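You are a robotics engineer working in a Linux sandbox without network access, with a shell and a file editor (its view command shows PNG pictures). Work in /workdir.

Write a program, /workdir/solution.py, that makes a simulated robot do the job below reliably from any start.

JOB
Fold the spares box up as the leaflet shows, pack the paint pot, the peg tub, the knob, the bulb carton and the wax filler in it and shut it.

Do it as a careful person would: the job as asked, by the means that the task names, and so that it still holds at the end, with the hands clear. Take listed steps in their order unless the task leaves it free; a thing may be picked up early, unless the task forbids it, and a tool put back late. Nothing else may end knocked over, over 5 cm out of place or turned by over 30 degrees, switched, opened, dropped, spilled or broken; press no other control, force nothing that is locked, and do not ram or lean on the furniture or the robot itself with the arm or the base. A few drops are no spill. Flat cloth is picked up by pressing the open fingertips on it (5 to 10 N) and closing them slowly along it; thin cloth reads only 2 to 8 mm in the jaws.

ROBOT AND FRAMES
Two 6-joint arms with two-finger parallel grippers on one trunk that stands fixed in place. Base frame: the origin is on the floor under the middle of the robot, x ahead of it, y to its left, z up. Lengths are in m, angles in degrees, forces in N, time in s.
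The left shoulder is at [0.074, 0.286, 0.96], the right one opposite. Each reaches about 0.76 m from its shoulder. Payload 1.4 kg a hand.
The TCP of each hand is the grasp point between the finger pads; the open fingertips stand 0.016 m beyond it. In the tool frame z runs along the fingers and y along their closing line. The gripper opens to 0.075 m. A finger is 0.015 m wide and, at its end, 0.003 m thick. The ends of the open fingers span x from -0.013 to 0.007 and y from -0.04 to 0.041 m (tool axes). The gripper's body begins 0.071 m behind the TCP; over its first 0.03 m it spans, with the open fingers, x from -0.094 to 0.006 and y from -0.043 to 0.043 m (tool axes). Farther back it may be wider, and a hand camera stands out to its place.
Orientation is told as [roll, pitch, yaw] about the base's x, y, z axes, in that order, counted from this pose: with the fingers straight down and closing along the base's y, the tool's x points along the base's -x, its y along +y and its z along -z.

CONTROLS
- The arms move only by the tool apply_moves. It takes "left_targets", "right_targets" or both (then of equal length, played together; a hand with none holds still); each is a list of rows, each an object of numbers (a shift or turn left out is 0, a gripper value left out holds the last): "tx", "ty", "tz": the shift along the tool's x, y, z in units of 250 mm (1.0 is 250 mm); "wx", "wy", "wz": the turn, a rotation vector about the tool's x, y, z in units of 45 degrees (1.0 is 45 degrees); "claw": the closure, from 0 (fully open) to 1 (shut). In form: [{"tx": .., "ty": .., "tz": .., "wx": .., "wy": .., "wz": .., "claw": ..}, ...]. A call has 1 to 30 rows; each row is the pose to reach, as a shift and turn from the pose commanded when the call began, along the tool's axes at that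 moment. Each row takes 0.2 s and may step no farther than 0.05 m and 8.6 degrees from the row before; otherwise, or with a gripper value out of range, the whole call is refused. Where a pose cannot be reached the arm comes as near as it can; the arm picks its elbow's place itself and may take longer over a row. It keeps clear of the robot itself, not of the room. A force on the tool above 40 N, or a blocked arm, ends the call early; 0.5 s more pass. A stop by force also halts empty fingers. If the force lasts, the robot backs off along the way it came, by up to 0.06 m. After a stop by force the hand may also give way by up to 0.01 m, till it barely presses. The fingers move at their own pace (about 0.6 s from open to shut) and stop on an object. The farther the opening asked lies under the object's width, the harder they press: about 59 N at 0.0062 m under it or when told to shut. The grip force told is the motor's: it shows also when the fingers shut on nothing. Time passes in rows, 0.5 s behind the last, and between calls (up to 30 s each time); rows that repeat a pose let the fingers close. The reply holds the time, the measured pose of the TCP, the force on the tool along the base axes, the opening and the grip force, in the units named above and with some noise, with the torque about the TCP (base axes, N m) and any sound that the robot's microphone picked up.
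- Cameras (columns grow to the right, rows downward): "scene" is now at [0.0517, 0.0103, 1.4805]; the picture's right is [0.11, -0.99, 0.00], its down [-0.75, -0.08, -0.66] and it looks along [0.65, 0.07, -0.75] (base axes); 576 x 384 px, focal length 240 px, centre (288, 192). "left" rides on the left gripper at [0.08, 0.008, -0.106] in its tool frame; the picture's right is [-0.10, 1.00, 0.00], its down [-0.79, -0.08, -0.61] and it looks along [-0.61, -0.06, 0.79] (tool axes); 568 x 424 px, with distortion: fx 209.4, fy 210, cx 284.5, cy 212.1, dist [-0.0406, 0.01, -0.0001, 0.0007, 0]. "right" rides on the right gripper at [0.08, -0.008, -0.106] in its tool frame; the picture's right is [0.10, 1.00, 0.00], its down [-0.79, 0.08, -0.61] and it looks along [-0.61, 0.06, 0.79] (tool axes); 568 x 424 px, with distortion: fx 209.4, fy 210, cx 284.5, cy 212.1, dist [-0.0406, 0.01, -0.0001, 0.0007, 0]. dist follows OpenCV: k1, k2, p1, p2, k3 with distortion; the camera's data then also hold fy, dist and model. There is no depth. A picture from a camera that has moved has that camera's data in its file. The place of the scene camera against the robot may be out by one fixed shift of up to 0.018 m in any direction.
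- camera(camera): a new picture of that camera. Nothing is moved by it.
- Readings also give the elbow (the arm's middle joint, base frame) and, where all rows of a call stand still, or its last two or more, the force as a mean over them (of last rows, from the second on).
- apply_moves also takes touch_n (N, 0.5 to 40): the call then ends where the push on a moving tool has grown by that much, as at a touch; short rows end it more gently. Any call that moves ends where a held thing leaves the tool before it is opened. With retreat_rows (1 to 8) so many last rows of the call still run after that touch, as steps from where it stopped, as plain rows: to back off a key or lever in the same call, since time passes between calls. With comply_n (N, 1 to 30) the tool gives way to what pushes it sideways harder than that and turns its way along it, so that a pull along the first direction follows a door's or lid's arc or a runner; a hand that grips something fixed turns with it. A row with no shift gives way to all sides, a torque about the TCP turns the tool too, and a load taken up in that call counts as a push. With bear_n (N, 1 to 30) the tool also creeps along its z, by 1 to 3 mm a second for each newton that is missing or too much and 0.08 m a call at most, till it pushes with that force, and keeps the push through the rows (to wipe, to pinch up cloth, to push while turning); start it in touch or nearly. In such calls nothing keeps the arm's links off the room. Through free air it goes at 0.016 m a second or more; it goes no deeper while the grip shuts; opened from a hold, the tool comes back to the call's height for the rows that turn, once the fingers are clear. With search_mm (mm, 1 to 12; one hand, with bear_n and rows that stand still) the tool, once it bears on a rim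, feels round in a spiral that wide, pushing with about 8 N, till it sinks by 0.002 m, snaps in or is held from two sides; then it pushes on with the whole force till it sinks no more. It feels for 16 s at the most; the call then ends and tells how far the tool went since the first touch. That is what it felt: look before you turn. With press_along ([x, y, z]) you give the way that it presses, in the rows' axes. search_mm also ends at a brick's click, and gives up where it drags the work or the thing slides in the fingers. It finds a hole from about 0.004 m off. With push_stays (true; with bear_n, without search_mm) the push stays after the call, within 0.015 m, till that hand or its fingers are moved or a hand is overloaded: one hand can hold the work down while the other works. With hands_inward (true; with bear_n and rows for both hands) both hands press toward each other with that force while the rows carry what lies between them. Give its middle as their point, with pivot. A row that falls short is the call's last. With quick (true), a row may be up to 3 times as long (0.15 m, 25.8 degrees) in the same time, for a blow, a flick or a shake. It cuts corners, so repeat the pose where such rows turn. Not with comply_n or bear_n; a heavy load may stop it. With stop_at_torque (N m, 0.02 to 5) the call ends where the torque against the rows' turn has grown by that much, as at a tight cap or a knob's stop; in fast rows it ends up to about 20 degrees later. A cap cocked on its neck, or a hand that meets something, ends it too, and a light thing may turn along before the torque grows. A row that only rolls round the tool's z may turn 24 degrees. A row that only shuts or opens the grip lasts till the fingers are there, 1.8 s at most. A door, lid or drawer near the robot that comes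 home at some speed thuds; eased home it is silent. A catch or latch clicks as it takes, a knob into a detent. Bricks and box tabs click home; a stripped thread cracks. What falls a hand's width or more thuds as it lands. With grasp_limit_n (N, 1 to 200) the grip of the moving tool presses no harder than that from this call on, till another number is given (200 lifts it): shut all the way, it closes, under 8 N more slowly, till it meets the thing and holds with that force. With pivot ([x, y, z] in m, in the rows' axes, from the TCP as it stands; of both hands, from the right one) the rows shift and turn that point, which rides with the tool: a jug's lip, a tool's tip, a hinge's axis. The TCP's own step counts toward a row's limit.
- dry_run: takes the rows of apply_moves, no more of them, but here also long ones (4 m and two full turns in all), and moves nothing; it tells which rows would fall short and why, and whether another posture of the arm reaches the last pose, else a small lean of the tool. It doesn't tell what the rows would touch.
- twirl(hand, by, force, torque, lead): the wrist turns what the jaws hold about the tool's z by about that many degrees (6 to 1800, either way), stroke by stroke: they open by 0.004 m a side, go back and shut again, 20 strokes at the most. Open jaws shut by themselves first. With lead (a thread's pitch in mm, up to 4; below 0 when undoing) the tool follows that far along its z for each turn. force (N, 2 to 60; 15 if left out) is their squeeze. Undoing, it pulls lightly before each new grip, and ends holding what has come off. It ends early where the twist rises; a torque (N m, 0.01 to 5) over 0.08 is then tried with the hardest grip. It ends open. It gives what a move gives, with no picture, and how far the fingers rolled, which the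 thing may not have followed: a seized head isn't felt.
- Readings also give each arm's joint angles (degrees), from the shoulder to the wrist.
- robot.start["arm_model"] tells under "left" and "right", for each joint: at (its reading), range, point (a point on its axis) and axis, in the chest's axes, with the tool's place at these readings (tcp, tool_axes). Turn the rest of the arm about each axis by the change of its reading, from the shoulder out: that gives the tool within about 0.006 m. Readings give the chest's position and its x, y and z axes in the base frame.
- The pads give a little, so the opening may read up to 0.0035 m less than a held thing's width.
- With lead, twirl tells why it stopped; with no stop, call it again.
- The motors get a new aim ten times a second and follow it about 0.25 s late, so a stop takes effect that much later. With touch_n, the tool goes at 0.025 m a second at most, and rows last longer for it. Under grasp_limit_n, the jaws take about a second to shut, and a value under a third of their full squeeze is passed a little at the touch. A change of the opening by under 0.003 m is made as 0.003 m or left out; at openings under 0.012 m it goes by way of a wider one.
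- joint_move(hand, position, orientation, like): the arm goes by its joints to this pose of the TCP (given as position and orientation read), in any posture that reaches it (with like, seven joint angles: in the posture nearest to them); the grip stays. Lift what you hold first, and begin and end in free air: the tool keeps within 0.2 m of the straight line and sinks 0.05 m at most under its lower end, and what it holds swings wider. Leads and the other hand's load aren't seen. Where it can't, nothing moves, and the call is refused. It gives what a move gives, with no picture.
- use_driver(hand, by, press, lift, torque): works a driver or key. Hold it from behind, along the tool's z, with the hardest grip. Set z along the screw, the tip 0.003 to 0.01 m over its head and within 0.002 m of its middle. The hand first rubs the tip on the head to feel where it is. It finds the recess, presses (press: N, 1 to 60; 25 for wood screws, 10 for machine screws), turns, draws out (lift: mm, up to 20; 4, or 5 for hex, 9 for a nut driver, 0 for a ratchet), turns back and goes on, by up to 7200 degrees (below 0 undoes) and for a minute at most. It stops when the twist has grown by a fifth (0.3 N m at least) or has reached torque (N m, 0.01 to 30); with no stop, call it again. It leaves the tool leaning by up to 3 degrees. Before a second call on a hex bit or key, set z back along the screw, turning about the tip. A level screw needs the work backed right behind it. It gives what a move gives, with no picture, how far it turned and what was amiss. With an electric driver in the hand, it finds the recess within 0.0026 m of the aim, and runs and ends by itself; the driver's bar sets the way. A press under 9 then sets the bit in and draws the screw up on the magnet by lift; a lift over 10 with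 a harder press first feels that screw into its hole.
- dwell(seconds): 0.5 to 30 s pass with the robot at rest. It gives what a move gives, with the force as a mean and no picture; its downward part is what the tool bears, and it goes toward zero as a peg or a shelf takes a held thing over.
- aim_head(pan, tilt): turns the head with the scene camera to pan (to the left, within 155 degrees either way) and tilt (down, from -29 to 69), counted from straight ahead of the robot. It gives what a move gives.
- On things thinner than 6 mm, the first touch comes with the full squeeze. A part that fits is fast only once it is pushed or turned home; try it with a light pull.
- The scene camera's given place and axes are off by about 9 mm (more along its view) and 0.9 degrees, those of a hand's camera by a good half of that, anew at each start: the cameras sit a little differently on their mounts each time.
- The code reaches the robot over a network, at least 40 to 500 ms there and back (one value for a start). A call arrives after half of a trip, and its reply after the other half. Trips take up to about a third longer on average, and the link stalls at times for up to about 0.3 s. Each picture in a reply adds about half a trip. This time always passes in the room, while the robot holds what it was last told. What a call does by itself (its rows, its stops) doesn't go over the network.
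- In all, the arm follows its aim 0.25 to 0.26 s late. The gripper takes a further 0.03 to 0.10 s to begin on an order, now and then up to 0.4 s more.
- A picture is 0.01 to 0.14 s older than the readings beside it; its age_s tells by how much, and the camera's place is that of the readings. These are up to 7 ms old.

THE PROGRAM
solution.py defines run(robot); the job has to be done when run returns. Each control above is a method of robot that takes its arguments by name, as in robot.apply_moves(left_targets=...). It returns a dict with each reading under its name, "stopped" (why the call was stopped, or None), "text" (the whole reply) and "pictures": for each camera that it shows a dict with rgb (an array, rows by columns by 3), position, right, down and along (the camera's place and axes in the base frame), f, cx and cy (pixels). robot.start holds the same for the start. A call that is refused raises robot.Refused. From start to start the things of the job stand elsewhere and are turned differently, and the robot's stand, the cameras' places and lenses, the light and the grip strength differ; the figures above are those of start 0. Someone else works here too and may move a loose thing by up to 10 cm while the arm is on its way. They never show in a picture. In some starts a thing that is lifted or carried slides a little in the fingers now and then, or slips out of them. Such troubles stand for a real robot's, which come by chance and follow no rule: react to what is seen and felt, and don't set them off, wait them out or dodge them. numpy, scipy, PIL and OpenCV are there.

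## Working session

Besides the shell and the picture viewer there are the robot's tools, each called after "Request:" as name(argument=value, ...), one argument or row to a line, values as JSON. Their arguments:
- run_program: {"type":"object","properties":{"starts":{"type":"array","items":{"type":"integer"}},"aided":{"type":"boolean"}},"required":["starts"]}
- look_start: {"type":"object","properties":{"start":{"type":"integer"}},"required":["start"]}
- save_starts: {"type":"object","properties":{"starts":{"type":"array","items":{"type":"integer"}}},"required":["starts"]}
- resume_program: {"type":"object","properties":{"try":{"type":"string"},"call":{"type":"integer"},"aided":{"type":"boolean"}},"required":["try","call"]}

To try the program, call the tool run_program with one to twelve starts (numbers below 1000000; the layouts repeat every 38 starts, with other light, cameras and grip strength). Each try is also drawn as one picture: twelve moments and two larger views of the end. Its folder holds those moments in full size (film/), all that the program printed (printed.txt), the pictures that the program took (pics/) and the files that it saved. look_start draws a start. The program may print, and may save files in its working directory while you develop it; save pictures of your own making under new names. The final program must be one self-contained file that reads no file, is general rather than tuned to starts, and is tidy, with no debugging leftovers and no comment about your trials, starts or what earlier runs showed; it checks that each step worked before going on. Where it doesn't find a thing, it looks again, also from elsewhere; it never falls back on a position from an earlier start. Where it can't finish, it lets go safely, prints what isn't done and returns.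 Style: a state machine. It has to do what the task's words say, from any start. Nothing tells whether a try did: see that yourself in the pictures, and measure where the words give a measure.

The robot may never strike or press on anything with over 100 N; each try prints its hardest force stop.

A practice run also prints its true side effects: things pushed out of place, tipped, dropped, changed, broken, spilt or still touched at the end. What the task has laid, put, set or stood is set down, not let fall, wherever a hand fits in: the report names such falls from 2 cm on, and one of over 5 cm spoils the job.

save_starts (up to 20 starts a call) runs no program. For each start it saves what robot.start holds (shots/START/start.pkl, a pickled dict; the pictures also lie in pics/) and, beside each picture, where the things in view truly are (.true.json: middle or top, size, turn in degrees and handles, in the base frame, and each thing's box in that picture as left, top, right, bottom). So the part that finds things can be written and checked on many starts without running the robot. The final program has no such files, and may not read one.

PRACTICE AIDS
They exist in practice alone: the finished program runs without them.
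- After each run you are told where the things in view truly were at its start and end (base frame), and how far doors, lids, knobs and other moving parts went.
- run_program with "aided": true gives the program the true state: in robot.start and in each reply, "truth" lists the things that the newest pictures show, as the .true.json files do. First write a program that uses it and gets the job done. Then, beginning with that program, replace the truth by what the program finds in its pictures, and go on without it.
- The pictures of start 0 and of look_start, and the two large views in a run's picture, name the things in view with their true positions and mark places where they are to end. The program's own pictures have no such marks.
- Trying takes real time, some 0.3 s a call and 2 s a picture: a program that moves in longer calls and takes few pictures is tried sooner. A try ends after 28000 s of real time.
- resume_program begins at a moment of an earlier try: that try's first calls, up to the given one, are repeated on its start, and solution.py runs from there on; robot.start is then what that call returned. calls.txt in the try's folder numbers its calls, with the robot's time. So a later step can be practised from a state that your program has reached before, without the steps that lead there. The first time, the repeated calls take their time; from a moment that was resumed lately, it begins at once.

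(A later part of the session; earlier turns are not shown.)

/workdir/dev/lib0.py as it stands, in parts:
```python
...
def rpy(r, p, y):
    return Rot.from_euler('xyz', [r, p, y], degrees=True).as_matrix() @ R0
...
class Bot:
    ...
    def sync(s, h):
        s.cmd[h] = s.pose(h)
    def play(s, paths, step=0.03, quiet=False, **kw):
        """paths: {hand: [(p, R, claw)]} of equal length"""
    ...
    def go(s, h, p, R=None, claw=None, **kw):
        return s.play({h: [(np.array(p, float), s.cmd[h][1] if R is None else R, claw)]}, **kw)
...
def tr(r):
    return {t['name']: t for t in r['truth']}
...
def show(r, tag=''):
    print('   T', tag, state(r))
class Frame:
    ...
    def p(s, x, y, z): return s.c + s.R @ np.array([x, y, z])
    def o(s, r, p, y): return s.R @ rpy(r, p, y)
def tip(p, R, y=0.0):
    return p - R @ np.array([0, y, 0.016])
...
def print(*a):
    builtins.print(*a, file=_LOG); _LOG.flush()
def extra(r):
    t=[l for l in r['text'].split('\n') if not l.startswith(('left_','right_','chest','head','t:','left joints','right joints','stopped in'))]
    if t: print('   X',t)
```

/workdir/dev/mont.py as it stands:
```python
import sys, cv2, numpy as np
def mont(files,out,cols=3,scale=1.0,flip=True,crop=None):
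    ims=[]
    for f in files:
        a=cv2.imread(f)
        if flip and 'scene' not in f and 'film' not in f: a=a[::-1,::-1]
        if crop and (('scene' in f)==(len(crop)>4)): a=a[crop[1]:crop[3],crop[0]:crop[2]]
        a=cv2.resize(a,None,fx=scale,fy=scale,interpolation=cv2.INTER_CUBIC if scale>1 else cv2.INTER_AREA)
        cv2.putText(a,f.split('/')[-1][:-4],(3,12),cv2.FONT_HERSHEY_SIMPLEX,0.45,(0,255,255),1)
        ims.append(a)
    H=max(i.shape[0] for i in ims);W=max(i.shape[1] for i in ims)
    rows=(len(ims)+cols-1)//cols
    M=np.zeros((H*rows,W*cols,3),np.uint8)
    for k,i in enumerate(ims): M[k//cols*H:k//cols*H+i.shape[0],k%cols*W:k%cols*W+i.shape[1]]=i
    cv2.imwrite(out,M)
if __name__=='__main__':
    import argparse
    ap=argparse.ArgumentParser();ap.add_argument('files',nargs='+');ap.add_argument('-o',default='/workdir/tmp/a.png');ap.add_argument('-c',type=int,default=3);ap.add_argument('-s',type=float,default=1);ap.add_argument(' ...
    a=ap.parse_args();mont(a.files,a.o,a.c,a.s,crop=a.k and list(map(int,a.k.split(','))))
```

View /workdir/tmp/a.png

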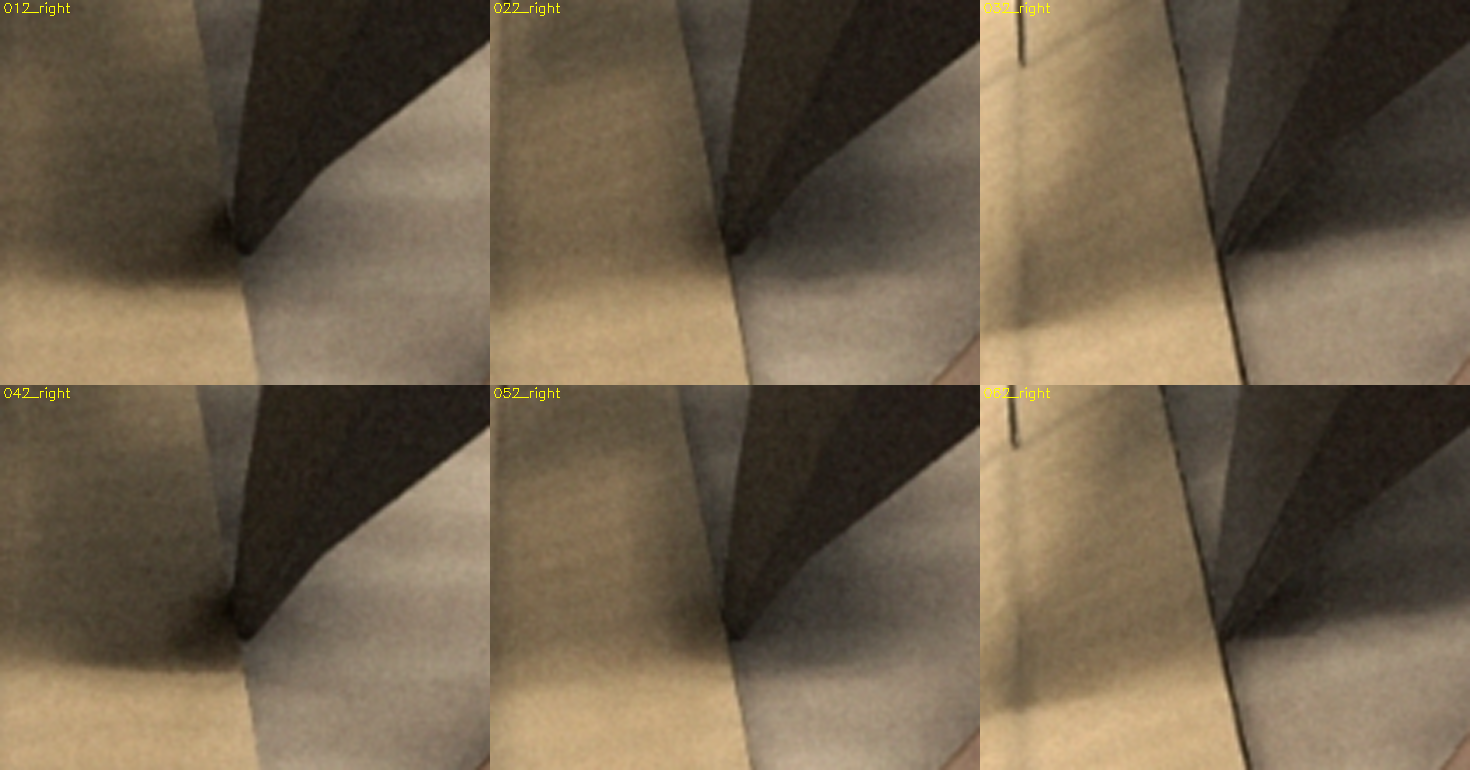

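View /workdir/tmp/b.png

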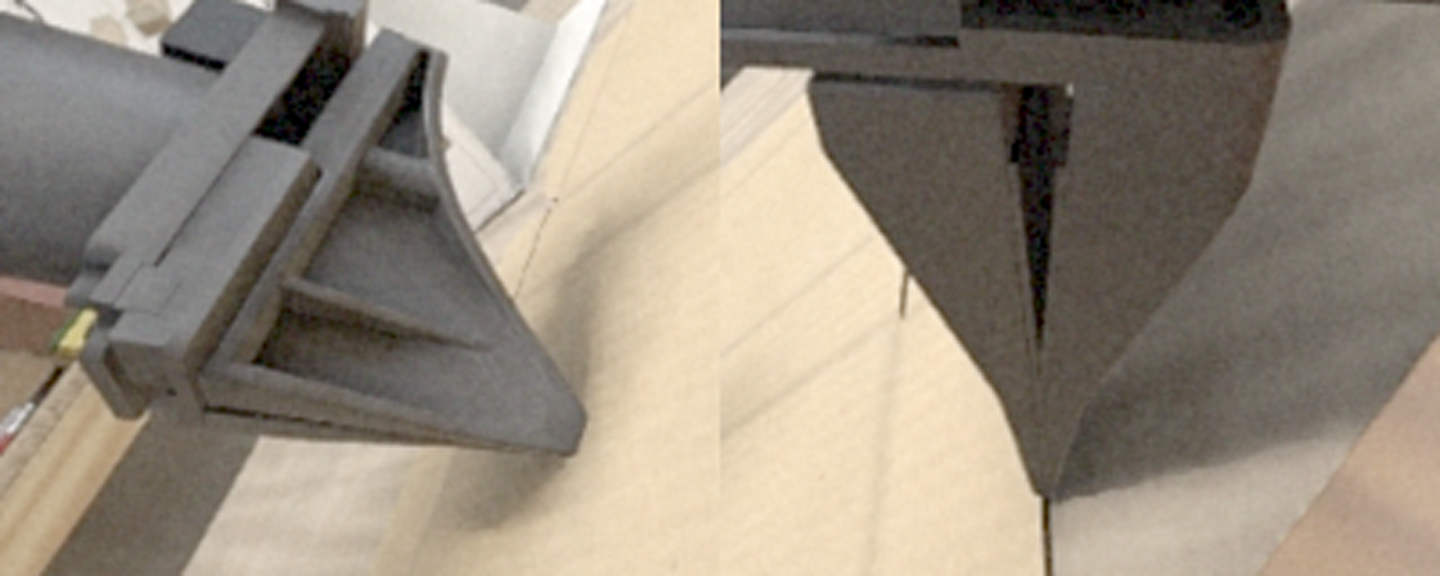

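```bash
cd /workdir
cat dev/lib0.py - > solution.py <<'E'
def run(robot):
    b = Bot(robot)
    cam=lambda c: robot.camera(camera=c)
    F=Frame(robot.start)
    robot.aim_head(pan=0,tilt=62)
    RL=F.o(-15,0,0)
    def hold(y,n):
        b.go('left', tip(F.p(0,y,0.05),RL), RL, claw=1,quiet=True)
        b.go('left', tip(F.p(0,y,0.02),RL), RL,quiet=True)
        b.go('left', tip(F.p(0,y,-0.02),RL), step=0.004,touch_n=4,quiet=True)
        r=b.play({'left':[(*b.cmd['left'],None)]*8},bear_n=n,push_stays=True)
    def trial(tilt,push,zs):
        print('=== tilt',tilt,push)
        RR=F.o(tilt,0,0)
        b.go('right', tip(F.p(0,-0.172,0.08),RR,-0.0375), RR, claw=0,quiet=True)
        b.go('right', tip(F.p(0,-0.172,0.02),RR,-0.0375),quiet=True)
        r=b.go('right', tip(F.p(0,-0.172,-0.02),RR,-0.0375), step=0.004,touch_n=4)
        p0=b.cmd['right'][0].copy()
        def at(y,z,**k):
            r=b.go('right', p0+F.R@np.array([0,y+0.172,z]), step=0.004,**k); extra(r); return r
        at(-0.154+push,-0.002); cam('scene')
        for z in zs:
            r=at(-0.154+push,z); print('      ',tr(r)['spares box right side']['centre'])
        cam('right')
        at(-0.17,0.04)
    hold(0.135,15)
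    trial(5,0.02,[0.006,0.010,0.014,0.02,0.03])
    b.go('left',b.cmd['left'][0]+[0,0,0.03],quiet=True); b.sync('left')
    hold(0.0,28)
    trial(12,0.05,[0.006,0.010,0.014,0.018,0.024])
    trial(60,0.025,[0.008,0.016,0.024])
E
python3 dev/fake.py 7
```

```text
(no output)
```

Request:
run_program(
  starts=[7],
  aided=true,
)

```text
start 7: the program ran to its end; ended at 62 s after 44 calls; force stops 0; side effects: spares is still touched; picture: runs/010_start7/film.png
truly, at the start (base frame, m): spares box middle [0.364, 0.002, 0.741], turned -85.0 degrees; paint pot middle [0.453, -0.379, 0.77], turned -139.0 degrees; spares box inside top [0.366, 0.002, 0.743], turned -85.0 degrees; peg tub middle [0.376, -0.417, 0.765], turned -139.0 degrees; knob middle [0.396, -0.313, 0.766], turned -139.0 degrees; bulb carton middle [0.315, -0.344, 0.768], turned -131.0 degrees; wax filler middle [0.314, -0.248, 0.762], turned -144.0 degrees; spares box front wall middle [0.264, -0.008, 0.741], turned to -0.0 degrees (shut 90.0, open 0.0); spares box wall top middle [0.238, -0.01, 0.741], turned to -0.0 degrees (shut 90.0, open 0.0); spares box inner wall middle [0.211, -0.013, 0.741], turned to 0.0 degrees (shut 90.0, open 0.0); spares box right front ear middle [0.275, -0.137, 0.741], turned to -0.0 degrees (shut 90.0, open 0.0); spares board middle [0.361, -0.337, 0.746], turned -139.0 degrees; spares box left front ear middle [0.25, 0.122, 0.741], turned to -0.0 degrees (shut 90.0, open 0.0); spares box right side middle [0.377, -0.128, 0.741], turned to 0.0 degrees (shut 90.0, open 0.0); spares box left side middle [0.352, 0.132, 0.741], turned to 0.0 degrees (shut 90.0, open 0.0); spares box back wall middle [0.464, 0.011, 0.741], turned to -0.0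 degrees (shut 90.0, open 0.0)
truly, at the end (base frame, m): spares box middle [0.371, -0.012, 0.741], turned -85.0 degrees; paint pot middle [0.453, -0.379, 0.77], turned -139.0 degrees; spares box inside top [0.373, -0.011, 0.743], turned -85.0 degrees; peg tub middle [0.376, -0.417, 0.765], turned -139.0 degrees; knob middle [0.396, -0.313, 0.766], turned -139.0 degrees; bulb carton middle [0.315, -0.344, 0.768], turned -131.0 degrees; wax filler middle [0.314, -0.248, 0.762], turned -144.0 degrees; spares box right side middle [0.384, -0.141, 0.742], turned to 0.5 degrees (shut 90.0, open 0.0); spares box back wall middle [0.471, -0.002, 0.741], turned to 0.0 degrees (shut 90.0, open 0.0); spares box front wall middle [0.271, -0.021, 0.742], turned to 0.1 degrees (shut 90.0, open 0.0); spares box left side middle [0.359, 0.118, 0.742], turned to 0.0 degrees (shut 90.0, open 0.0); spares box right front ear middle [0.282, -0.151, 0.742], turned to 0.1 degrees (shut 90.0, open 0.0); spares box right back ear middle [0.483, -0.131, 0.742], turned to 0.0 degrees (shut 90.0, open 0.0); spares box wall top middle [0.245, -0.024, 0.742], turned to -0.0 degrees (shut 90.0, open 0.0); spares box left back ear middle [0.458, 0.127, 0.742], turned to 0.1 degrees (shut 90.0, open 0.0); spares box inner wall middle [0.218, -0.026, 0.742], turned to -0.0 degrees (shut 90.0, open 0.0)
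truly, parts that move: spares box front wall turns from 90 (shut) to 0 (open) degrees: -0 at the start, -0 to 0.2 on the way, 0.1 at the end; spares box wall top turns from 90 (shut) to 0 (open) degrees: -0 at the start, -0 to -0 on the way, -0 at the end; spares box inner wall turns from 90 (shut) to 0 (open) degrees: 0 at the start, 0 to 0 on the way, -0 at the end; spares box right front ear turns from 90 (shut) to 0 (open) degrees: -0 at the start, -0 to 0.1 on the way, 0.1 at the end; spares box left front ear turns from 90 (shut) to 0 (open) degrees: -0 at the start, -0 to -0 on the way, 0 at the end; spares box right side turns from 90 (shut) to 0 (open) degrees: 0 at the start, 0 to 4.6 on the way, 0.5 at the end; spares box left side turns from 90 (shut) to 0 (open) degrees: 0 at the start, 0 to 2.8 on the way, 0 at the end; spares box back wall turns from 90 (shut) to 0 (open) degrees: -0 at the start, -0 to 0.8 on the way, 0 at the end
```

```bash
cd /workdir; R=$(ls -d runs/* | tail -1); cut -c1-170 $R/log.txt
```

```text
8 l [353 140 758] lag [1 2 2] [0 0 0] F [-2  4 14] g0.0  ([0.364, 0.002, 0.741], -85.0, 0) 
=== tilt 5 0.02
14 r [ 376 -134  759] lag [0 0 0] [0 0 0] F [0 0 0] g75.0 row 8 (right hand): the force on the to 
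17 r [ 375 -108  758] lag [-2 12 -1] [2 1 0] F [-2 -4  0] g75.0  ([0.364, 0.002, 0.742], -85.0, 0) 
18 r [ 375 -108  760] lag [-2 13  5] [2 0 0] F [-1 -3 -1] g75.0  
       [0.377, -0.128, 0.743]
19 r [ 374 -108  762] lag [-1 13  7] [2 0 0] F [ 2 -2 -1] g75.0  ([0.364, 0.002, 0.743], -85.0, 1) LS=1
       [0.376, -0.128, 0.745]
20 r [ 375 -108  766] lag [-2 12  7] [2 0 0] F [ 1 -2 -1] g75.0  ([0.364, 0.002, 0.745], -85.0, 2) LS=2
       [0.376, -0.128, 0.749]
20 r [ 374 -108  772] lag [-2 12  7] [2 0 0] F [ 1 -2 -2] g75.0  ([0.364, 0.002, 0.747], -85.0, 3) BW=1 LS=3
       [0.376, -0.127, 0.754]
22 r [ 374 -103  784] lag [-1  8  5] [1 0 0] F [-2 -1 -1] g75.0  ([0.364, 0.002, 0.742], -85.0, 0) RS=1
       [0.377, -0.128, 0.742]
24 r [ 376 -132  796] lag [0 0 3] [1 0 0] F [ 0  1 -1] g75.0  ([0.364, 0.002, 0.741], -85.0, 0) RS=1
32 l [373  -6 758] lag [-5 10  3] [ 1 -1  0] F [-4  8 19] g0.0  ([0.369, -0.007, 0.741], -84.0, 0) RS=1
=== tilt 12 0.05
36 r [ 378 -135  762] lag [0 0 0] [0 0 0] F [0 0 1] g74.9 row 7 (right hand): the force on the to ([0.371, -0.011, 0.741], -84.0, 0) RS=1
40 r [ 374 -119  757] lag [-2 52  3] [9 0 0] F [  0 -11   2] g75.0  
41 r [ 374 -118  758] lag [-2 51 11] [10  0  0] F [  2 -11   0] g75.0  RS=1
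       [0.383, -0.14, 0.742]
42 r [ 374 -118  757] lag [-2 51 15] [10  0  0] F [  1 -10  -1] g75.0  RS=1
   X ['right hand out of reach, approached as far as the arm can: row 1 (row 1: the arm would meet the other arm; short by 0.004 m and 0.0 degrees)']
       [0.383, -0.14, 0.742]
43 r [ 374 -118  757] lag [-2 51 19] [10  0  0] F [  1 -10  -1] g75.0  RS=1
   X ['right hand out of reach, approached as far as the arm can: row 1 (row 1: the arm would meet the other arm; short by 0.004 m and 0.0 degrees)']
       [0.383, -0.14, 0.742]
44 r [ 374 -118  757] lag [-2 51 23] [10  0  0] F [  1 -11   0] g75.0  RS=1
   X ['right hand out of reach, approached as far as the arm can: row 1 (row 1: the arm would meet the other arm; short by 0.004 m and 0.0 degrees)']
       [0.383, -0.14, 0.742]
44 r [ 374 -118  757] lag [-2 51 29] [10  0  0] F [  1 -10  -1] g75.0  RS=1
   X ['right hand out of reach, approached as far as the arm can: row 1 (row 1: the arm would meet the other arm; short by 0.003 m and 0.0 degrees)']
       [0.383, -0.14, 0.742]
49 r [ 376 -136  780] lag [ 1  4 23] [0 0 0] F [0 0 0] g75.0  
=== tilt 60 0.025
53 r [ 375 -167  775] lag [0 0 0] [0 0 0] F [0 0 0] g75.0 row 4 (right hand): the force on the to ([0.371, -0.011, 0.741], -85.0, 0) 
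56 r [ 380 -150  774] lag [-9 27 -1] [ 3 -1  3] F [  0 -15   7] g75.0  RS=1
57 r [ 380 -150  775] lag [-9 26  8] [ 4 -1  3] F [  1 -12   4] g75.0  
       [0.384, -0.141, 0.742]
58 r [ 380 -149  775] lag [-9 25 16] [6 0 2] F [  1 -11   0] g75.0  
       [0.384, -0.141, 0.742]
59 r [ 379 -149  780] lag [-8 25 19] [6 1 2] F [  1 -10  -1] g75.0  RS=5
       [0.384, -0.141, 0.743]
62 r [ 376 -166  811] lag [-1  1  4] [1 0 0] F [-2  1  1] g75.0  ([0.371, -0.012, 0.741], -85.0, 0) 
```

```bash
cd /workdir; cat dev/lib0.py - > solution.py <<'E'
def run(robot):
    b = Bot(robot)
    cam=lambda c: robot.camera(camera=c)
    F=Frame(robot.start)
    robot.aim_head(pan=0,tilt=62)
    b.go('left',[0.3,0.3,0.95],rpy(0,0,0),quiet=True)
    h='right'
    def pose(y,z,roll,gap):
        R=F.o(roll,0,0); return tip(F.p(0,y,z),R,gap/2),R,1-gap/0.075
    b.go(h,*pose(-0.098,0.08,0,0.064),quiet=True)
    b.go(h,*pose(-0.098,0.02,0,0.064),quiet=True); cam('scene')
    b.go(h,*pose(-0.098,-0.02,0,0.064),step=0.004,touch_n=4); cam(h)
    for z in (-0.005,-0.012,-0.02):
        b.go(h,*pose(-0.098,z,0,0.064),step=0.004)
    p,R,c=pose(-0.098,-0.02,0,0.056)
    r=b.play({h:[(p,R,1.0)]*6},grasp_limit_n=12); print(r[h+'_grip_force']); cam(h)
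    for roll in (-4,-8,-12,-18,-25):
        p,R,c=pose(-0.098,-0.02,roll,0.056)
        r=b.go(h,p,R,step=0.002); extra(r); cam(h)
    p,R,c=pose(-0.098,-0.01,0,0.02)
    r=b.go(h,p,R,step=0.002); extra(r); cam(h)
    r=b.go(h,p,R,claw=0.3); show(robot.dwell(seconds=3)); cam(h);show(robot.dwell(seconds=10))
E
python3 dev/fake.py 7
```

```text
(no output)
```

Request:
run_program(
  starts=[7],
  aided=true,
)

```text
start 7: the program ran to its end; ended at 39 s after 28 calls; force stops 0; side effects: spares is still touched; picture: runs/011_start7/film.png
truly, at the start (base frame, m): spares box middle [0.364, 0.002, 0.741], turned -85.0 degrees; paint pot middle [0.453, -0.379, 0.77], turned -139.0 degrees; spares box inside top [0.366, 0.002, 0.743], turned -85.0 degrees; peg tub middle [0.376, -0.417, 0.765], turned -139.0 degrees; knob middle [0.396, -0.313, 0.766], turned -139.0 degrees; bulb carton middle [0.315, -0.344, 0.768], turned -131.0 degrees; wax filler middle [0.314, -0.248, 0.762], turned -144.0 degrees; spares box front wall middle [0.264, -0.008, 0.741], turned to -0.0 degrees (shut 90.0, open 0.0); spares box wall top middle [0.238, -0.01, 0.741], turned to -0.0 degrees (shut 90.0, open 0.0); spares box inner wall middle [0.211, -0.013, 0.741], turned to 0.0 degrees (shut 90.0, open 0.0); spares box right front ear middle [0.275, -0.137, 0.741], turned to -0.0 degrees (shut 90.0, open 0.0); spares board middle [0.361, -0.337, 0.746], turned -139.0 degrees; spares box left front ear middle [0.25, 0.122, 0.741], turned to -0.0 degrees (shut 90.0, open 0.0); spares box right side middle [0.377, -0.128, 0.741], turned to 0.0 degrees (shut 90.0, open 0.0); spares box left side middle [0.352, 0.132, 0.741], turned to 0.0 degrees (shut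 90.0, open 0.0); spares box back wall middle [0.464, 0.011, 0.741], turned to -0.0 degrees (shut 90.0, open 0.0)
truly, at the end (base frame, m): spares box middle [0.366, 0.005, 0.741], turned -85.0 degrees; paint pot middle [0.453, -0.379, 0.77], turned -139.0 degrees; spares box inside top [0.368, 0.006, 0.743], turned -85.0 degrees; peg tub middle [0.376, -0.417, 0.765], turned -139.0 degrees; knob middle [0.396, -0.313, 0.766], turned -139.0 degrees; bulb carton middle [0.315, -0.344, 0.768], turned -131.0 degrees; wax filler middle [0.314, -0.248, 0.762], turned -144.0 degrees; spares box right side middle [0.377, -0.124, 0.742], turned to 0.0 degrees (shut 90.0, open 0.0); spares box right back ear middle [0.476, -0.116, 0.742], turned to 0.0 degrees (shut 90.0, open 0.0); spares box right front ear middle [0.275, -0.133, 0.742], turned to 0.0 degrees (shut 90.0, open 0.0); spares box back wall middle [0.466, 0.014, 0.741], turned to 0.0 degrees (shut 90.0, open 0.0); spares box front wall middle [0.266, -0.003, 0.742], turned to 0.0 degrees (shut 90.0, open 0.0); spares box wall top middle [0.239, -0.005, 0.742], turned to -0.0 degrees (shut 90.0, open 0.0); spares box right lid wing middle [0.573, -0.098, 0.742], turned to 0.0 degrees (shut 90.0, open 0.0); spares box inner wall middle [0.213, -0.007, 0.742], turned to -0.0 degrees (shut 90.0, open 0.0); spares board middle [0.361, -0.337, 0.746], turned -139.0 degrees
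truly, parts that move: spares box front wall turns from 90 (shut) to 0 (open) degrees: -0 at the start, -0 to -0 on the way, 0 at the end; spares box wall top turns from 90 (shut) to 0 (open) degrees: -0 at the start, -0 to -0 on the way, -0 at the end; spares box inner wall turns from 90 (shut) to 0 (open) degrees: 0 at the start, 0 to 0 on the way, -0 at the end; spares box right front ear turns from 90 (shut) to 0 (open) degrees: -0 at the start, -0 to -0 on the way, 0 at the end; spares box left front ear turns from 90 (shut) to 0 (open) degrees: -0 at the start, -0 to -0 on the way, -0 at the end; spares box right side turns from 90 (shut) to 0 (open) degrees: 0 at the start, 0 to 0.2 on the way, 0 at the end; spares box left side turns from 90 (shut) to 0 (open) degrees: 0 at the start, 0 to 0 on the way, 0 at the end; spares box back wall turns from 90 (shut) to 0 (open) degrees: -0 at the start, -0 to -0 on the way, 0 at the end
```

```bash
cd /workdir; R=$(ls -d runs/* | tail -1); cut -c1-170 $R/log.txt
```

```text
10 r [ 376 -128  758] lag [0 0 0] [0 0 0] F [1 0 1] g64.0 row 8 (right hand): the force on the to ([0.364, 0.002, 0.742], -85.0, 0) 
11 r [ 377 -127  757] lag [-1  0 -6] [0 0 0] F [-1 -1  4] g63.8  ([0.364, 0.002, 0.741], -85.0, 0) 
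12 r [ 376 -127  756] lag [ -1  -1 -12] [0 0 0] F [-1 -2  7] g63.8  
13 r [ 376 -127  756] lag [ -1  -1 -19] [0 0 0] F [-2 -2 10] g63.8  
15 r [ 377 -123  756] lag [ -2   0 -19] [-1  0  0] F [ 0 -2 13] g46.7  ([0.365, 0.001, 0.741], -85.0, 0) 
12.9
17 r [ 377 -118  757] lag [ -2  -5 -19] [-2  0  0] F [-4 -2 11] g30.1  ([0.365, 0.0, 0.741], -85.0, 0) 
18 r [ 378 -112  758] lag [ -3  -9 -18] [-2  0  0] F [-2 -1  9] g12.0  ([0.365, -0.002, 0.741], -85.0, 0) 
19 r [ 378 -108  758] lag [ -4 -12 -17] [-3  1  0] F [-1  1  9] g0.0  ([0.366, -0.004, 0.741], -85.0, 0) 
20 r [ 378 -106  758] lag [ -3 -11 -15] [-3  1  0] F [-3  0  8] g0.0  
21 r [ 377 -104  759] lag [ -2 -10 -13] [-2  1 -1] F [-1  0  7] g0.0  
23 r [ 378 -108  758] lag [ -5   3 -12] [1 1 0] F [4 1 7] g0.0  
24 r [ 377 -113  758] lag [ -4   7 -12] [1 1 0] F [ 1 -2  8] g51.8  ([0.366, 0.005, 0.741], -85.0, 0) 
   T  
   T  
```

```bash
cd /workdir; cd runs/011_start7/pics; python3 /workdir/dev/mont.py $(ls *_right.png | tail -n +2 | head -3) -c 3 -s 2.2 -k 180,160,400,300
```

```text
(no output)
```

View /workdir/tmp/a.png

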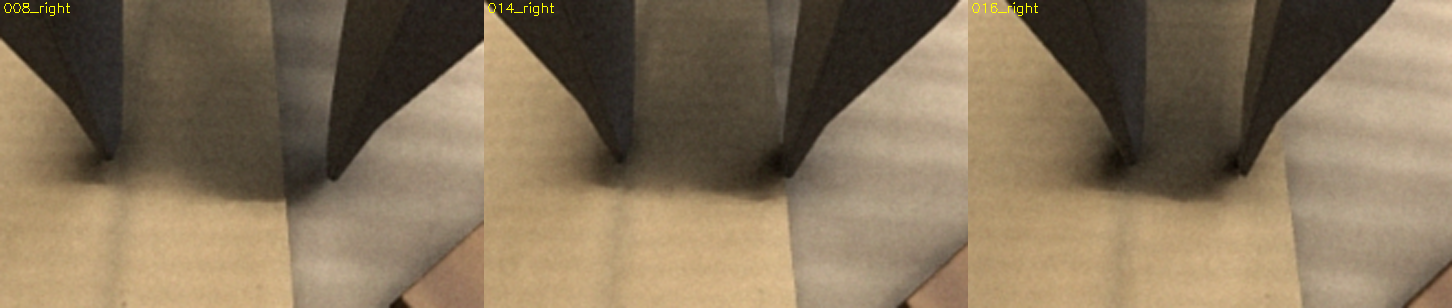

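```bash
cd /workdir; cat dev/lib0.py - > solution.py <<'E'
def run(robot):
    b = Bot(robot)
    cam=lambda c: robot.camera(camera=c)
    F=Frame(robot.start)
    robot.aim_head(pan=0,tilt=62)
    b.go('left',[0.3,0.3,0.95],rpy(0,0,0),quiet=True)
    h='right'
    def trial(x,y,yaw,gap0,gap1,grip,key,r0,zp):
        print('=====',key)
        def pose(z,roll,gap):
            R=F.o(roll,0,yaw); return tip(F.p(x,y,z),R,gap/2),R,1-gap/0.075
        b.go(h,*pose(0.08,r0,gap0),quiet=True)
        b.go(h,*pose(0.02,r0,gap0),quiet=True); cam('scene')
        b.go(h,*pose(-0.02,r0,gap0),step=0.004,touch_n=4); cam(h)
        b.go(h,*pose(zp,r0,gap0),step=0.006)
        p,R,c=pose(zp,r0,gap1)
        r=b.play({h:[(p,R,1.0)]*6},grasp_limit_n=grip); print(r[h+'_grip_force']); cam(h)
        for roll in (-4,-8,-14,-20,-27):
            p,R,c=pose(zp,roll+r0,gap1)
            r=b.go(h,p,R,step=0.002); extra(r); cam(h)
            if r[h+'_finger_gap']<0.03: break
        p,R,c=pose(-0.01,0,0.02)
        r=b.go(h,p,R,step=0.002); extra(r); cam(h)
        r=b.go(h,p,R,claw=0.3); show(robot.dwell(seconds=3)); cam(h);show(robot.dwell(seconds=10))
        b.go(h,*pose(0.08,0,0.055),quiet=True)
    trial(0,-0.094,0,0.066,0.060,9,'RS',-2,-0.045)
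    F=Frame(cam('scene'))
    trial(-0.067,-0.13,-90,0.075,0.066,8,'RFE',-2,-0.04)
E
python3 dev/fake.py 7
```

```text
(no output)
```

Request:
run_program(
  starts=[7],
  aided=true,
)

```text
start 7: the program ran to its end; ended at 84 s after 47 calls; force stops 4, the hardest at 48 N; side effects: none; picture: runs/012_start7/film.png
truly, at the start (base frame, m): spares box middle [0.364, 0.002, 0.741], turned -85.0 degrees; paint pot middle [0.453, -0.379, 0.77], turned -139.0 degrees; spares box inside top [0.366, 0.002, 0.743], turned -85.0 degrees; peg tub middle [0.376, -0.417, 0.765], turned -139.0 degrees; knob middle [0.396, -0.313, 0.766], turned -139.0 degrees; bulb carton middle [0.315, -0.344, 0.768], turned -131.0 degrees; wax filler middle [0.314, -0.248, 0.762], turned -144.0 degrees; spares box front wall middle [0.264, -0.008, 0.741], turned to -0.0 degrees (shut 90.0, open 0.0); spares box wall top middle [0.238, -0.01, 0.741], turned to -0.0 degrees (shut 90.0, open 0.0); spares box inner wall middle [0.211, -0.013, 0.741], turned to 0.0 degrees (shut 90.0, open 0.0); spares box right front ear middle [0.275, -0.137, 0.741], turned to -0.0 degrees (shut 90.0, open 0.0); spares board middle [0.361, -0.337, 0.746], turned -139.0 degrees; spares box left front ear middle [0.25, 0.122, 0.741], turned to -0.0 degrees (shut 90.0, open 0.0); spares box right side middle [0.377, -0.128, 0.741], turned to 0.0 degrees (shut 90.0, open 0.0); spares box left side middle [0.352, 0.132, 0.741], turned to 0.0 degrees (shut 90.0, open 0.0); spares box back wall middle [0.464, 0.011, 0.741], turned to -0.0 degrees (shut 90.0, open 0.0)
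truly, at the end (base frame, m): spares box middle [0.365, -0.01, 0.742], turned -85.0 degrees; paint pot middle [0.453, -0.379, 0.77], turned -139.0 degrees; spares box inside top [0.366, -0.01, 0.743], turned -85.0 degrees; peg tub middle [0.376, -0.417, 0.765], turned -139.0 degrees; knob middle [0.396, -0.313, 0.766], turned -139.0 degrees; bulb carton middle [0.315, -0.344, 0.768], turned -131.0 degrees; wax filler middle [0.314, -0.248, 0.762], turned -144.0 degrees; spares box right front ear middle [0.275, -0.149, 0.742], turned to 1.3 degrees (shut 90.0, open 0.0); spares box right side middle [0.377, -0.14, 0.742], turned to -0.0 degrees (shut 90.0, open 0.0); spares box front wall middle [0.265, -0.02, 0.742], turned to 0.0 degrees (shut 90.0, open 0.0); spares box wall top middle [0.238, -0.022, 0.742], turned to -0.0 degrees (shut 90.0, open 0.0); spares box inner wall middle [0.212, -0.025, 0.742], turned to -0.0 degrees (shut 90.0, open 0.0); spares box right back ear middle [0.476, -0.13, 0.742], turned to 0.1 degrees (shut 90.0, open 0.0); spares board middle [0.361, -0.337, 0.746], turned -139.0 degrees; spares box back wall middle [0.464, -0.001, 0.742], turned to -0.1 degrees (shut 90.0, open 0.0); spares box left front ear middle [0.25, 0.11, 0.742], turned to 0.0 degrees (shut 90.0, open 0.0)
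truly, parts that move: spares box front wall turns from 90 (shut) to 0 (open) degrees: -0 at the start, -0 to 0.1 on the way, 0 at the end; spares box wall top turns from 90 (shut) to 0 (open) degrees: -0 at the start, -0 to -0 on the way, -0 at the end; spares box inner wall turns from 90 (shut) to 0 (open) degrees: 0 at the start, 0 to 0 on the way, -0 at the end; spares box right front ear turns from 90 (shut) to 0 (open) degrees: -0 at the start, -0 to 1.4 on the way, 1.3 at the end; spares box left front ear turns from 90 (shut) to 0 (open) degrees: -0 at the start, -0 to -0 on the way, 0 at the end; spares box right side turns from 90 (shut) to 0 (open) degrees: 0 at the start, -0.1 to 0.4 on the way, -0 at the end; spares box left side turns from 90 (shut) to 0 (open) degrees: 0 at the start, 0 to 0 on the way, 0 at the end; spares box back wall turns from 90 (shut) to 0 (open) degrees: -0 at the start, -0.1 to -0 on the way, -0.1 at the end
```

```bash
cd /workdir; R=$(ls -d runs/* | tail -1); cut -c1-170 $R/log.txt
```

```text
===== RS
10 r [ 376 -124  759] lag [0 0 0] [0 0 0] F [0 0 1] g65.9 row 8 (right hand): the force on the to ([0.364, 0.002, 0.741], -85.0, 0) 
13 r [ 376 -123  755] lag [ -1  -1 -42] [-1 -1  0] F [-3 -5 24] g65.4  
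14 r [ 377 -119  754] lag [ -2  -2 -42] [-2 -1 -1] F [ 1 -4 22] g52.5  
15.1
16 r [ 377 -113  756] lag [ -2  -7 -42] [-2 -1 -1] F [-1 -3 21] g38.2  ([0.364, 0.001, 0.741], -85.0, 0) 
17 r [ 377 -105  757] lag [ -2 -14 -41] [-4 -1  0] F [ 1  2 22] g19.4  ([0.365, 0.0, 0.741], -85.0, 0) 
21 r [378 -99 758] lag [ -5  -3 -12] [0 1 0] F [ 1 -1  6] g0.0  ([0.365, -0.003, 0.741], -84.0, 0) 
22 r [378 -85 759] lag [ -5 -16 -13] [-3  1  0] F [0 2 5] g52.3  ([0.365, -0.008, 0.741], -84.0, 0) 
   T  
   T  
===== RFE
44 r [ 275 -150  762] lag [0 0 0] [0 0 0] F [0 0 0] g75.0 row 6 (right hand): the force on the to ([0.365, -0.01, 0.742], -84.0, 0) 
46 r [ 274 -150  763] lag [0 0 0] [0 0 0] F [0 0 3] g75.0 row 8 (right hand): the force on the to RFE=1
47 r [ 280 -150  762] lag [0 0 0] [0 0 0] F [-1  0  2] g67.4 row 3 (right hand): the force on the to RFE=1
0.0
52 r [ 279 -150  764] lag [0 0 0] [0 0 0] F [0 0 1] g67.5 row 18 (right hand): the force on the t ([0.365, -0.011, 0.742], -84.0, 0) RFE=1
   X ['stops so far: 3, the hardest at 48 N']
56 r [ 283 -148  766] lag [0 0 0] [0 0 0] F [0 0 2] g67.5 row 21 (right hand): the force on the t ([0.364, -0.01, 0.742], -85.0, 0) RFE=1
   X ['stops so far: 4, the hardest at 48 N']
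61 r [ 288 -147  761] lag [ -4  -2 -36] [-2 -1  0] F [ 0 -7 34] g66.4  RFE=1
   X ['stops so far: 4, the hardest at 48 N']
62 r [ 292 -146  766] lag [ -5  -3 -38] [-2 -1  0] F [ 1 -5 29] g66.4  RFE=1
   X ['stops so far: 4, the hardest at 48 N']
64 r [ 296 -146  769] lag [ -5  -2 -39] [-2 -1  1] F [ 2 -4 24] g66.6  RFE=1
   X ['stops so far: 4, the hardest at 48 N']
66 r [ 288 -147  760] lag [ 14  -1 -14] [-1 -4  0] F [-5 -4 28] g66.6  RFE=1
   X ['stops so far: 4, the hardest at 48 N']
68 r [ 294 -146  759] lag [  8  -2 -13] [-1 -2  0] F [-6 -5 24] g51.5  RFE=1
   T  RFE=1
   T  RFE=1
```

```bash
cd /workdir
cat dev/lib0.py - > solution.py <<'E'
def run(robot):
    b = Bot(robot)
    cam=lambda c: robot.camera(camera=c)
    F=Frame(robot.start)
    robot.aim_head(pan=0,tilt=62)
    RL=F.o(-10,0,0)
    def hold(y,n):
        b.go('left', tip(F.p(0.04,y,0.05),RL), RL, claw=1,quiet=True)
        b.go('left', tip(F.p(0.04,y,0.02),RL), RL,quiet=True)
        b.go('left', tip(F.p(0.04,y,-0.02),RL), step=0.004,touch_n=4,quiet=True)
        r=b.play({'left':[(*b.cmd['left'],None)]*8},bear_n=n,push_stays=True)
    hold(0.125,18)
    tilt=10; push=0.03
    RR=F.o(tilt,0,0)
    b.go('right', tip(F.p(0.04,-0.172,0.08),RR,-0.0375), RR, claw=0,quiet=True)
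    b.go('right', tip(F.p(0.04,-0.172,0.02),RR,-0.0375),quiet=True)
    r=b.go('right', tip(F.p(0.04,-0.172,-0.02),RR,-0.0375), step=0.004,touch_n=4)
    p0=b.cmd['right'][0].copy()
    def at(y,z,**k):
        r=b.go('right', p0+F.R@np.array([0,y+0.172,z]), step=0.004,**k); extra(r); return r
    at(-0.154+push,-0.002); cam('scene')
    def arc(a):
        a=np.radians(a); return at(0.1065-0.2605*np.cos(a)+push,0.2605*np.sin(a)+0.004)
    for a in (2,4,6,8,11,14,17,20,24,28): arc(a)
    cam('scene');cam('right')
    for a in (24,20,16,12,8,4,0): arc(a)
    at(-0.18,0.02)
    b.go('left',b.cmd['left'][0]+[0,0,0.06],step=0.01)
    show(robot.dwell(seconds=3)); cam('scene');show(robot.dwell(seconds=20))
E
python3 dev/fake.py 7
```

```text
(no output)
```

Request:
run_program(
  starts=[7],
  aided=true,
)

```text
start 7: the program ran to its end; ended at 73 s after 34 calls; force stops 0; side effects: none; picture: runs/013_start7/film.png
truly, at the start (base frame, m): spares box middle [0.364, 0.002, 0.741], turned -85.0 degrees; paint pot middle [0.453, -0.379, 0.77], turned -139.0 degrees; spares box inside top [0.366, 0.002, 0.743], turned -85.0 degrees; peg tub middle [0.376, -0.417, 0.765], turned -139.0 degrees; knob middle [0.396, -0.313, 0.766], turned -139.0 degrees; bulb carton middle [0.315, -0.344, 0.768], turned -131.0 degrees; wax filler middle [0.314, -0.248, 0.762], turned -144.0 degrees; spares box front wall middle [0.264, -0.008, 0.741], turned to -0.0 degrees (shut 90.0, open 0.0); spares box wall top middle [0.238, -0.01, 0.741], turned to -0.0 degrees (shut 90.0, open 0.0); spares box inner wall middle [0.211, -0.013, 0.741], turned to 0.0 degrees (shut 90.0, open 0.0); spares box right front ear middle [0.275, -0.137, 0.741], turned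 to -0.0 degrees (shut 90.0, open 0.0); spares board middle [0.361, -0.337, 0.746], turned -139.0 degrees; spares box left front ear middle [0.25, 0.122, 0.741], turned to -0.0 degrees (shut 90.0, open 0.0); spares box right side middle [0.377, -0.128, 0.741], turned to 0.0 degrees (shut 90.0, open 0.0); spares box left side middle [0.352, 0.132, 0.741], turned to 0.0 degrees (shut 90.0, open 0.0); spares box back wall middle [0.464, 0.011, 0.741], turned to -0.0 degrees (shut 90.0, open 0.0)
truly, at the end (base frame, m): spares box middle [0.364, 0.0, 0.742], turned -85.0 degrees; paint pot middle [0.453, -0.379, 0.77], turned -139.0 degrees; spares box inside top [0.365, 0.001, 0.743], turned -85.0 degrees; peg tub middle [0.376, -0.417, 0.765], turned -139.0 degrees; knob middle [0.396, -0.313, 0.766], turned -139.0 degrees; bulb carton middle [0.315, -0.344, 0.768], turned -131.0 degrees; wax filler middle [0.314, -0.248, 0.762], turned -144.0 degrees; spares box left side middle [0.352, 0.13, 0.741], turned to -0.0 degrees (shut 90.0, open 0.0); spares box right side middle [0.375, -0.129, 0.742], turned to 0.3 degrees (shut 90.0, open 0.0); spares box left back ear middle [0.451, 0.139, 0.742], turned to 0.4 degrees (shut 90.0, open 0.0); spares box right back ear middle [0.475, -0.12, 0.742], turned to 0.5 degrees (shut 90.0, open 0.0); spares box back wall middle [0.463, 0.01, 0.742], turned to 0.0 degrees (shut 90.0, open 0.0); spares box left front ear middle [0.25, 0.121, 0.742], turned to 0.0 degrees (shut 90.0, open 0.0); spares box right front ear middle [0.273, -0.138, 0.742], turned to 0.4 degrees (shut 90.0, open 0.0); spares box left lid wing middle [0.55, 0.138, 0.742], turned to 1.4 degrees (shut 90.0, open 0.0); spares box right lid wing middle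 [0.572, -0.101, 0.742], turned to -0.0 degrees (shut 90.0, open 0.0)
truly, parts that move: spares box front wall turns from 90 (shut) to 0 (open) degrees: -0 at the start, -0 to -0 on the way, 0 at the end; spares box wall top turns from 90 (shut) to 0 (open) degrees: -0 at the start, -0 to -0 on the way, -0 at the end; spares box inner wall turns from 90 (shut) to 0 (open) degrees: 0 at the start, 0 to 0 on the way, -0 at the end; spares box right front ear turns from 90 (shut) to 0 (open) degrees: -0 at the start, -0 to 0.4 on the way, 0.4 at the end; spares box left front ear turns from 90 (shut) to 0 (open) degrees: -0 at the start, -0 to -0 on the way, 0 at the end; spares box right side turns from 90 (shut) to 0 (open) degrees: 0 at the start, 0 to 2.2 on the way, 0.3 at the end; spares box left side turns from 90 (shut) to 0 (open) degrees: 0 at the start, 0 to 9.6 on the way, -0 at the end; spares box back wall turns from 90 (shut) to 0 (open) degrees: -0 at the start, -0 to 2.7 on the way, 0 at the end
```

```bash
cd /workdir; R=$(ls -d runs/* | tail -1); cut -c1-170 $R/log.txt
```

```text
8 l [393 132 758] lag [0 0 2] [ 1 -1  0] F [-3  4 15] g0.0  ([0.364, 0.002, 0.741], -85.0, 0) 
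14 r [ 417 -132  762] lag [0 0 0] [0 0 0] F [0 0 1] g75.0 row 8 (right hand): the force on the to 
18 r [ 414 -104  760] lag [-2 20  0] [4 0 0] F [-1 -6  2] g75.0  ([0.364, 0.002, 0.742], -85.0, 0) 
19 r [ 415 -104  766] lag [-2 20  8] [4 0 0] F [ 4 -4 -2] g75.0  ([0.364, 0.002, 0.744], -85.0, 1) LS=1
20 r [ 414 -104  774] lag [-2 20 10] [4 0 0] F [ 1 -4 -1] g75.0  ([0.364, 0.002, 0.747], -85.0, 3) BW=1 LW=1 LS=3 RS=1
22 r [ 414 -103  784] lag [-2 20  8] [4 0 0] F [ 2 -4 -1] g75.0  ([0.364, 0.002, 0.751], -85.0, 5) BW=2 LW=1 LS=5 RS=1
23 r [ 414 -102  793] lag [-2 20  9] [4 0 0] F [ 1 -4 -1] g75.0  ([0.364, 0.003, 0.754], -85.0, 7) BW=2 LW=1 LS=7 RS=2
24 r [ 414 -101  806] lag [-2 21 10] [4 0 0] F [ 0 -4 -2] g75.0  ([0.364, 0.003, 0.759], -85.0, 10) BW=3 LW=1 LS=10 RS=2
26 r [413 -80 823] lag [-1  3  6] [1 0 0] F [-1  0 -1] g75.0  ([0.364, 0.001, 0.742], -85.0, 0) LW=1 RS=1
27 r [412 -77 836] lag [0 4 6] [1 0 0] F [1 0 0] g75.0  LW=1 RS=1
28 r [410 -72 849] lag [1 3 6] [1 0 0] F [ 0  0 -1] g75.0  LW=1 RS=1
30 r [411 -66 867] lag [-1  3  5] [1 0 0] F [ 0 -1  0] g75.0  LW=1 RS=1
32 r [411 -57 884] lag [-1  3  3] [0 0 0] F [ 1 -1  0] g75.0  LW=1 RS=1
34 r [409 -63 869] lag [1 1 2] [1 0 0] F [ 1  1 -1] g75.0  LW=1 RS=1
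35 r [410 -69 854] lag [1 0 0] [1 0 0] F [-2 -1  0] g75.0  LW=1 RS=1
37 r [412 -74 840] lag [-1  0 -2] [0 0 0] F [-3 -1  0] g75.0  LW=1 RS=1
38 r [413 -78 822] lag [-1  0 -2] [0 0 0] F [-1 -1  0] g75.0  LW=1 RS=1
40 r [412 -82 805] lag [ 0  0 -3] [0 0 0] F [1 1 1] g75.0  LW=1 RS=1
42 r [413 -84 787] lag [ 0  0 -3] [0 0 0] F [-2  0  1] g75.0  LW=1 RS=1
43 r [413 -85 768] lag [ 0  0 -2] [0 0 0] F [0 0 0] g75.0  LW=1 RS=1
47 r [ 417 -141  777] lag [0 0 4] [1 0 0] F [1 0 1] g75.0  LW=1
49 l [391 127 779] lag [ 2  5 40] [ 0 -1  0] F [ 0  0 -2] g0.0  ([0.364, 0.0, 0.742], -85.0, 0) LW=1
   T  LW=1
   T  LW=1
```

```bash
cd /workdir; cat > dev/rect.py <<'E'
import json, cv2, numpy as np, sys
from scipy.spatial.transform import Rotation as Rot
def load(f):
    c=json.load(open(f[:-4]+'.json')); c['rgb']=cv2.imread(f)[:,:,::-1]; return c
def project(c,P):
    d=np.asarray(P,float)-c['position']; z=d@np.array(c['along']); z=np.where(z<1e-3,np.nan,z)
    x=d@np.array(c['right'])/z; y=d@np.array(c['down'])/z
    if 'dist' in c:
        k1,k2,p1,p2,k3=c['dist']; r=x*x+y*y; s=1+r*(k1+r*(k2+r*k3))
        x,y=x*s+2*p1*x*y+p2*(r+2*x*x), y*s+p1*(r+2*y*y)+2*p2*x*y
    return np.stack([c['cx']+c['f']*x,c['cy']+c.get('fy',c['f'])*y],-1)
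def top(c,cen,yaw,xr,yr,res,z=0.7428):
    X,Y=np.meshgrid(np.arange(xr[1],xr[0],-res),np.arange(yr[1],yr[0],-res),indexing='ij')
    a=np.radians(yaw);P=np.stack([cen[0]+X*np.cos(a)-Y*np.sin(a),cen[1]+X*np.sin(a)+Y*np.cos(a),0*X+z],-1)
    uv=np.nan_to_num(project(c,P),nan=-9).astype('f4')
    return cv2.remap(np.ascontiguousarray(c['rgb']),uv[...,0],uv[...,1],cv2.INTER_CUBIC)
E
python3 - <<'E'
import sys; sys.path.insert(0,'/workdir/dev')
from rect import *
ims=[top(load(f),(0.429,0.099),-17,(-0.2,0.34),(-0.18,0.18),0.0007) for f in ['runs/003_start0/pics/002_scene.png','runs/005_start0/pics/019_left.png','runs/005_start0/pics/024_left.png']]
cv2.imwrite('tmp/a.png',np.hstack(ims)[:,:,::-1])
E
```

```text
(no output)
```

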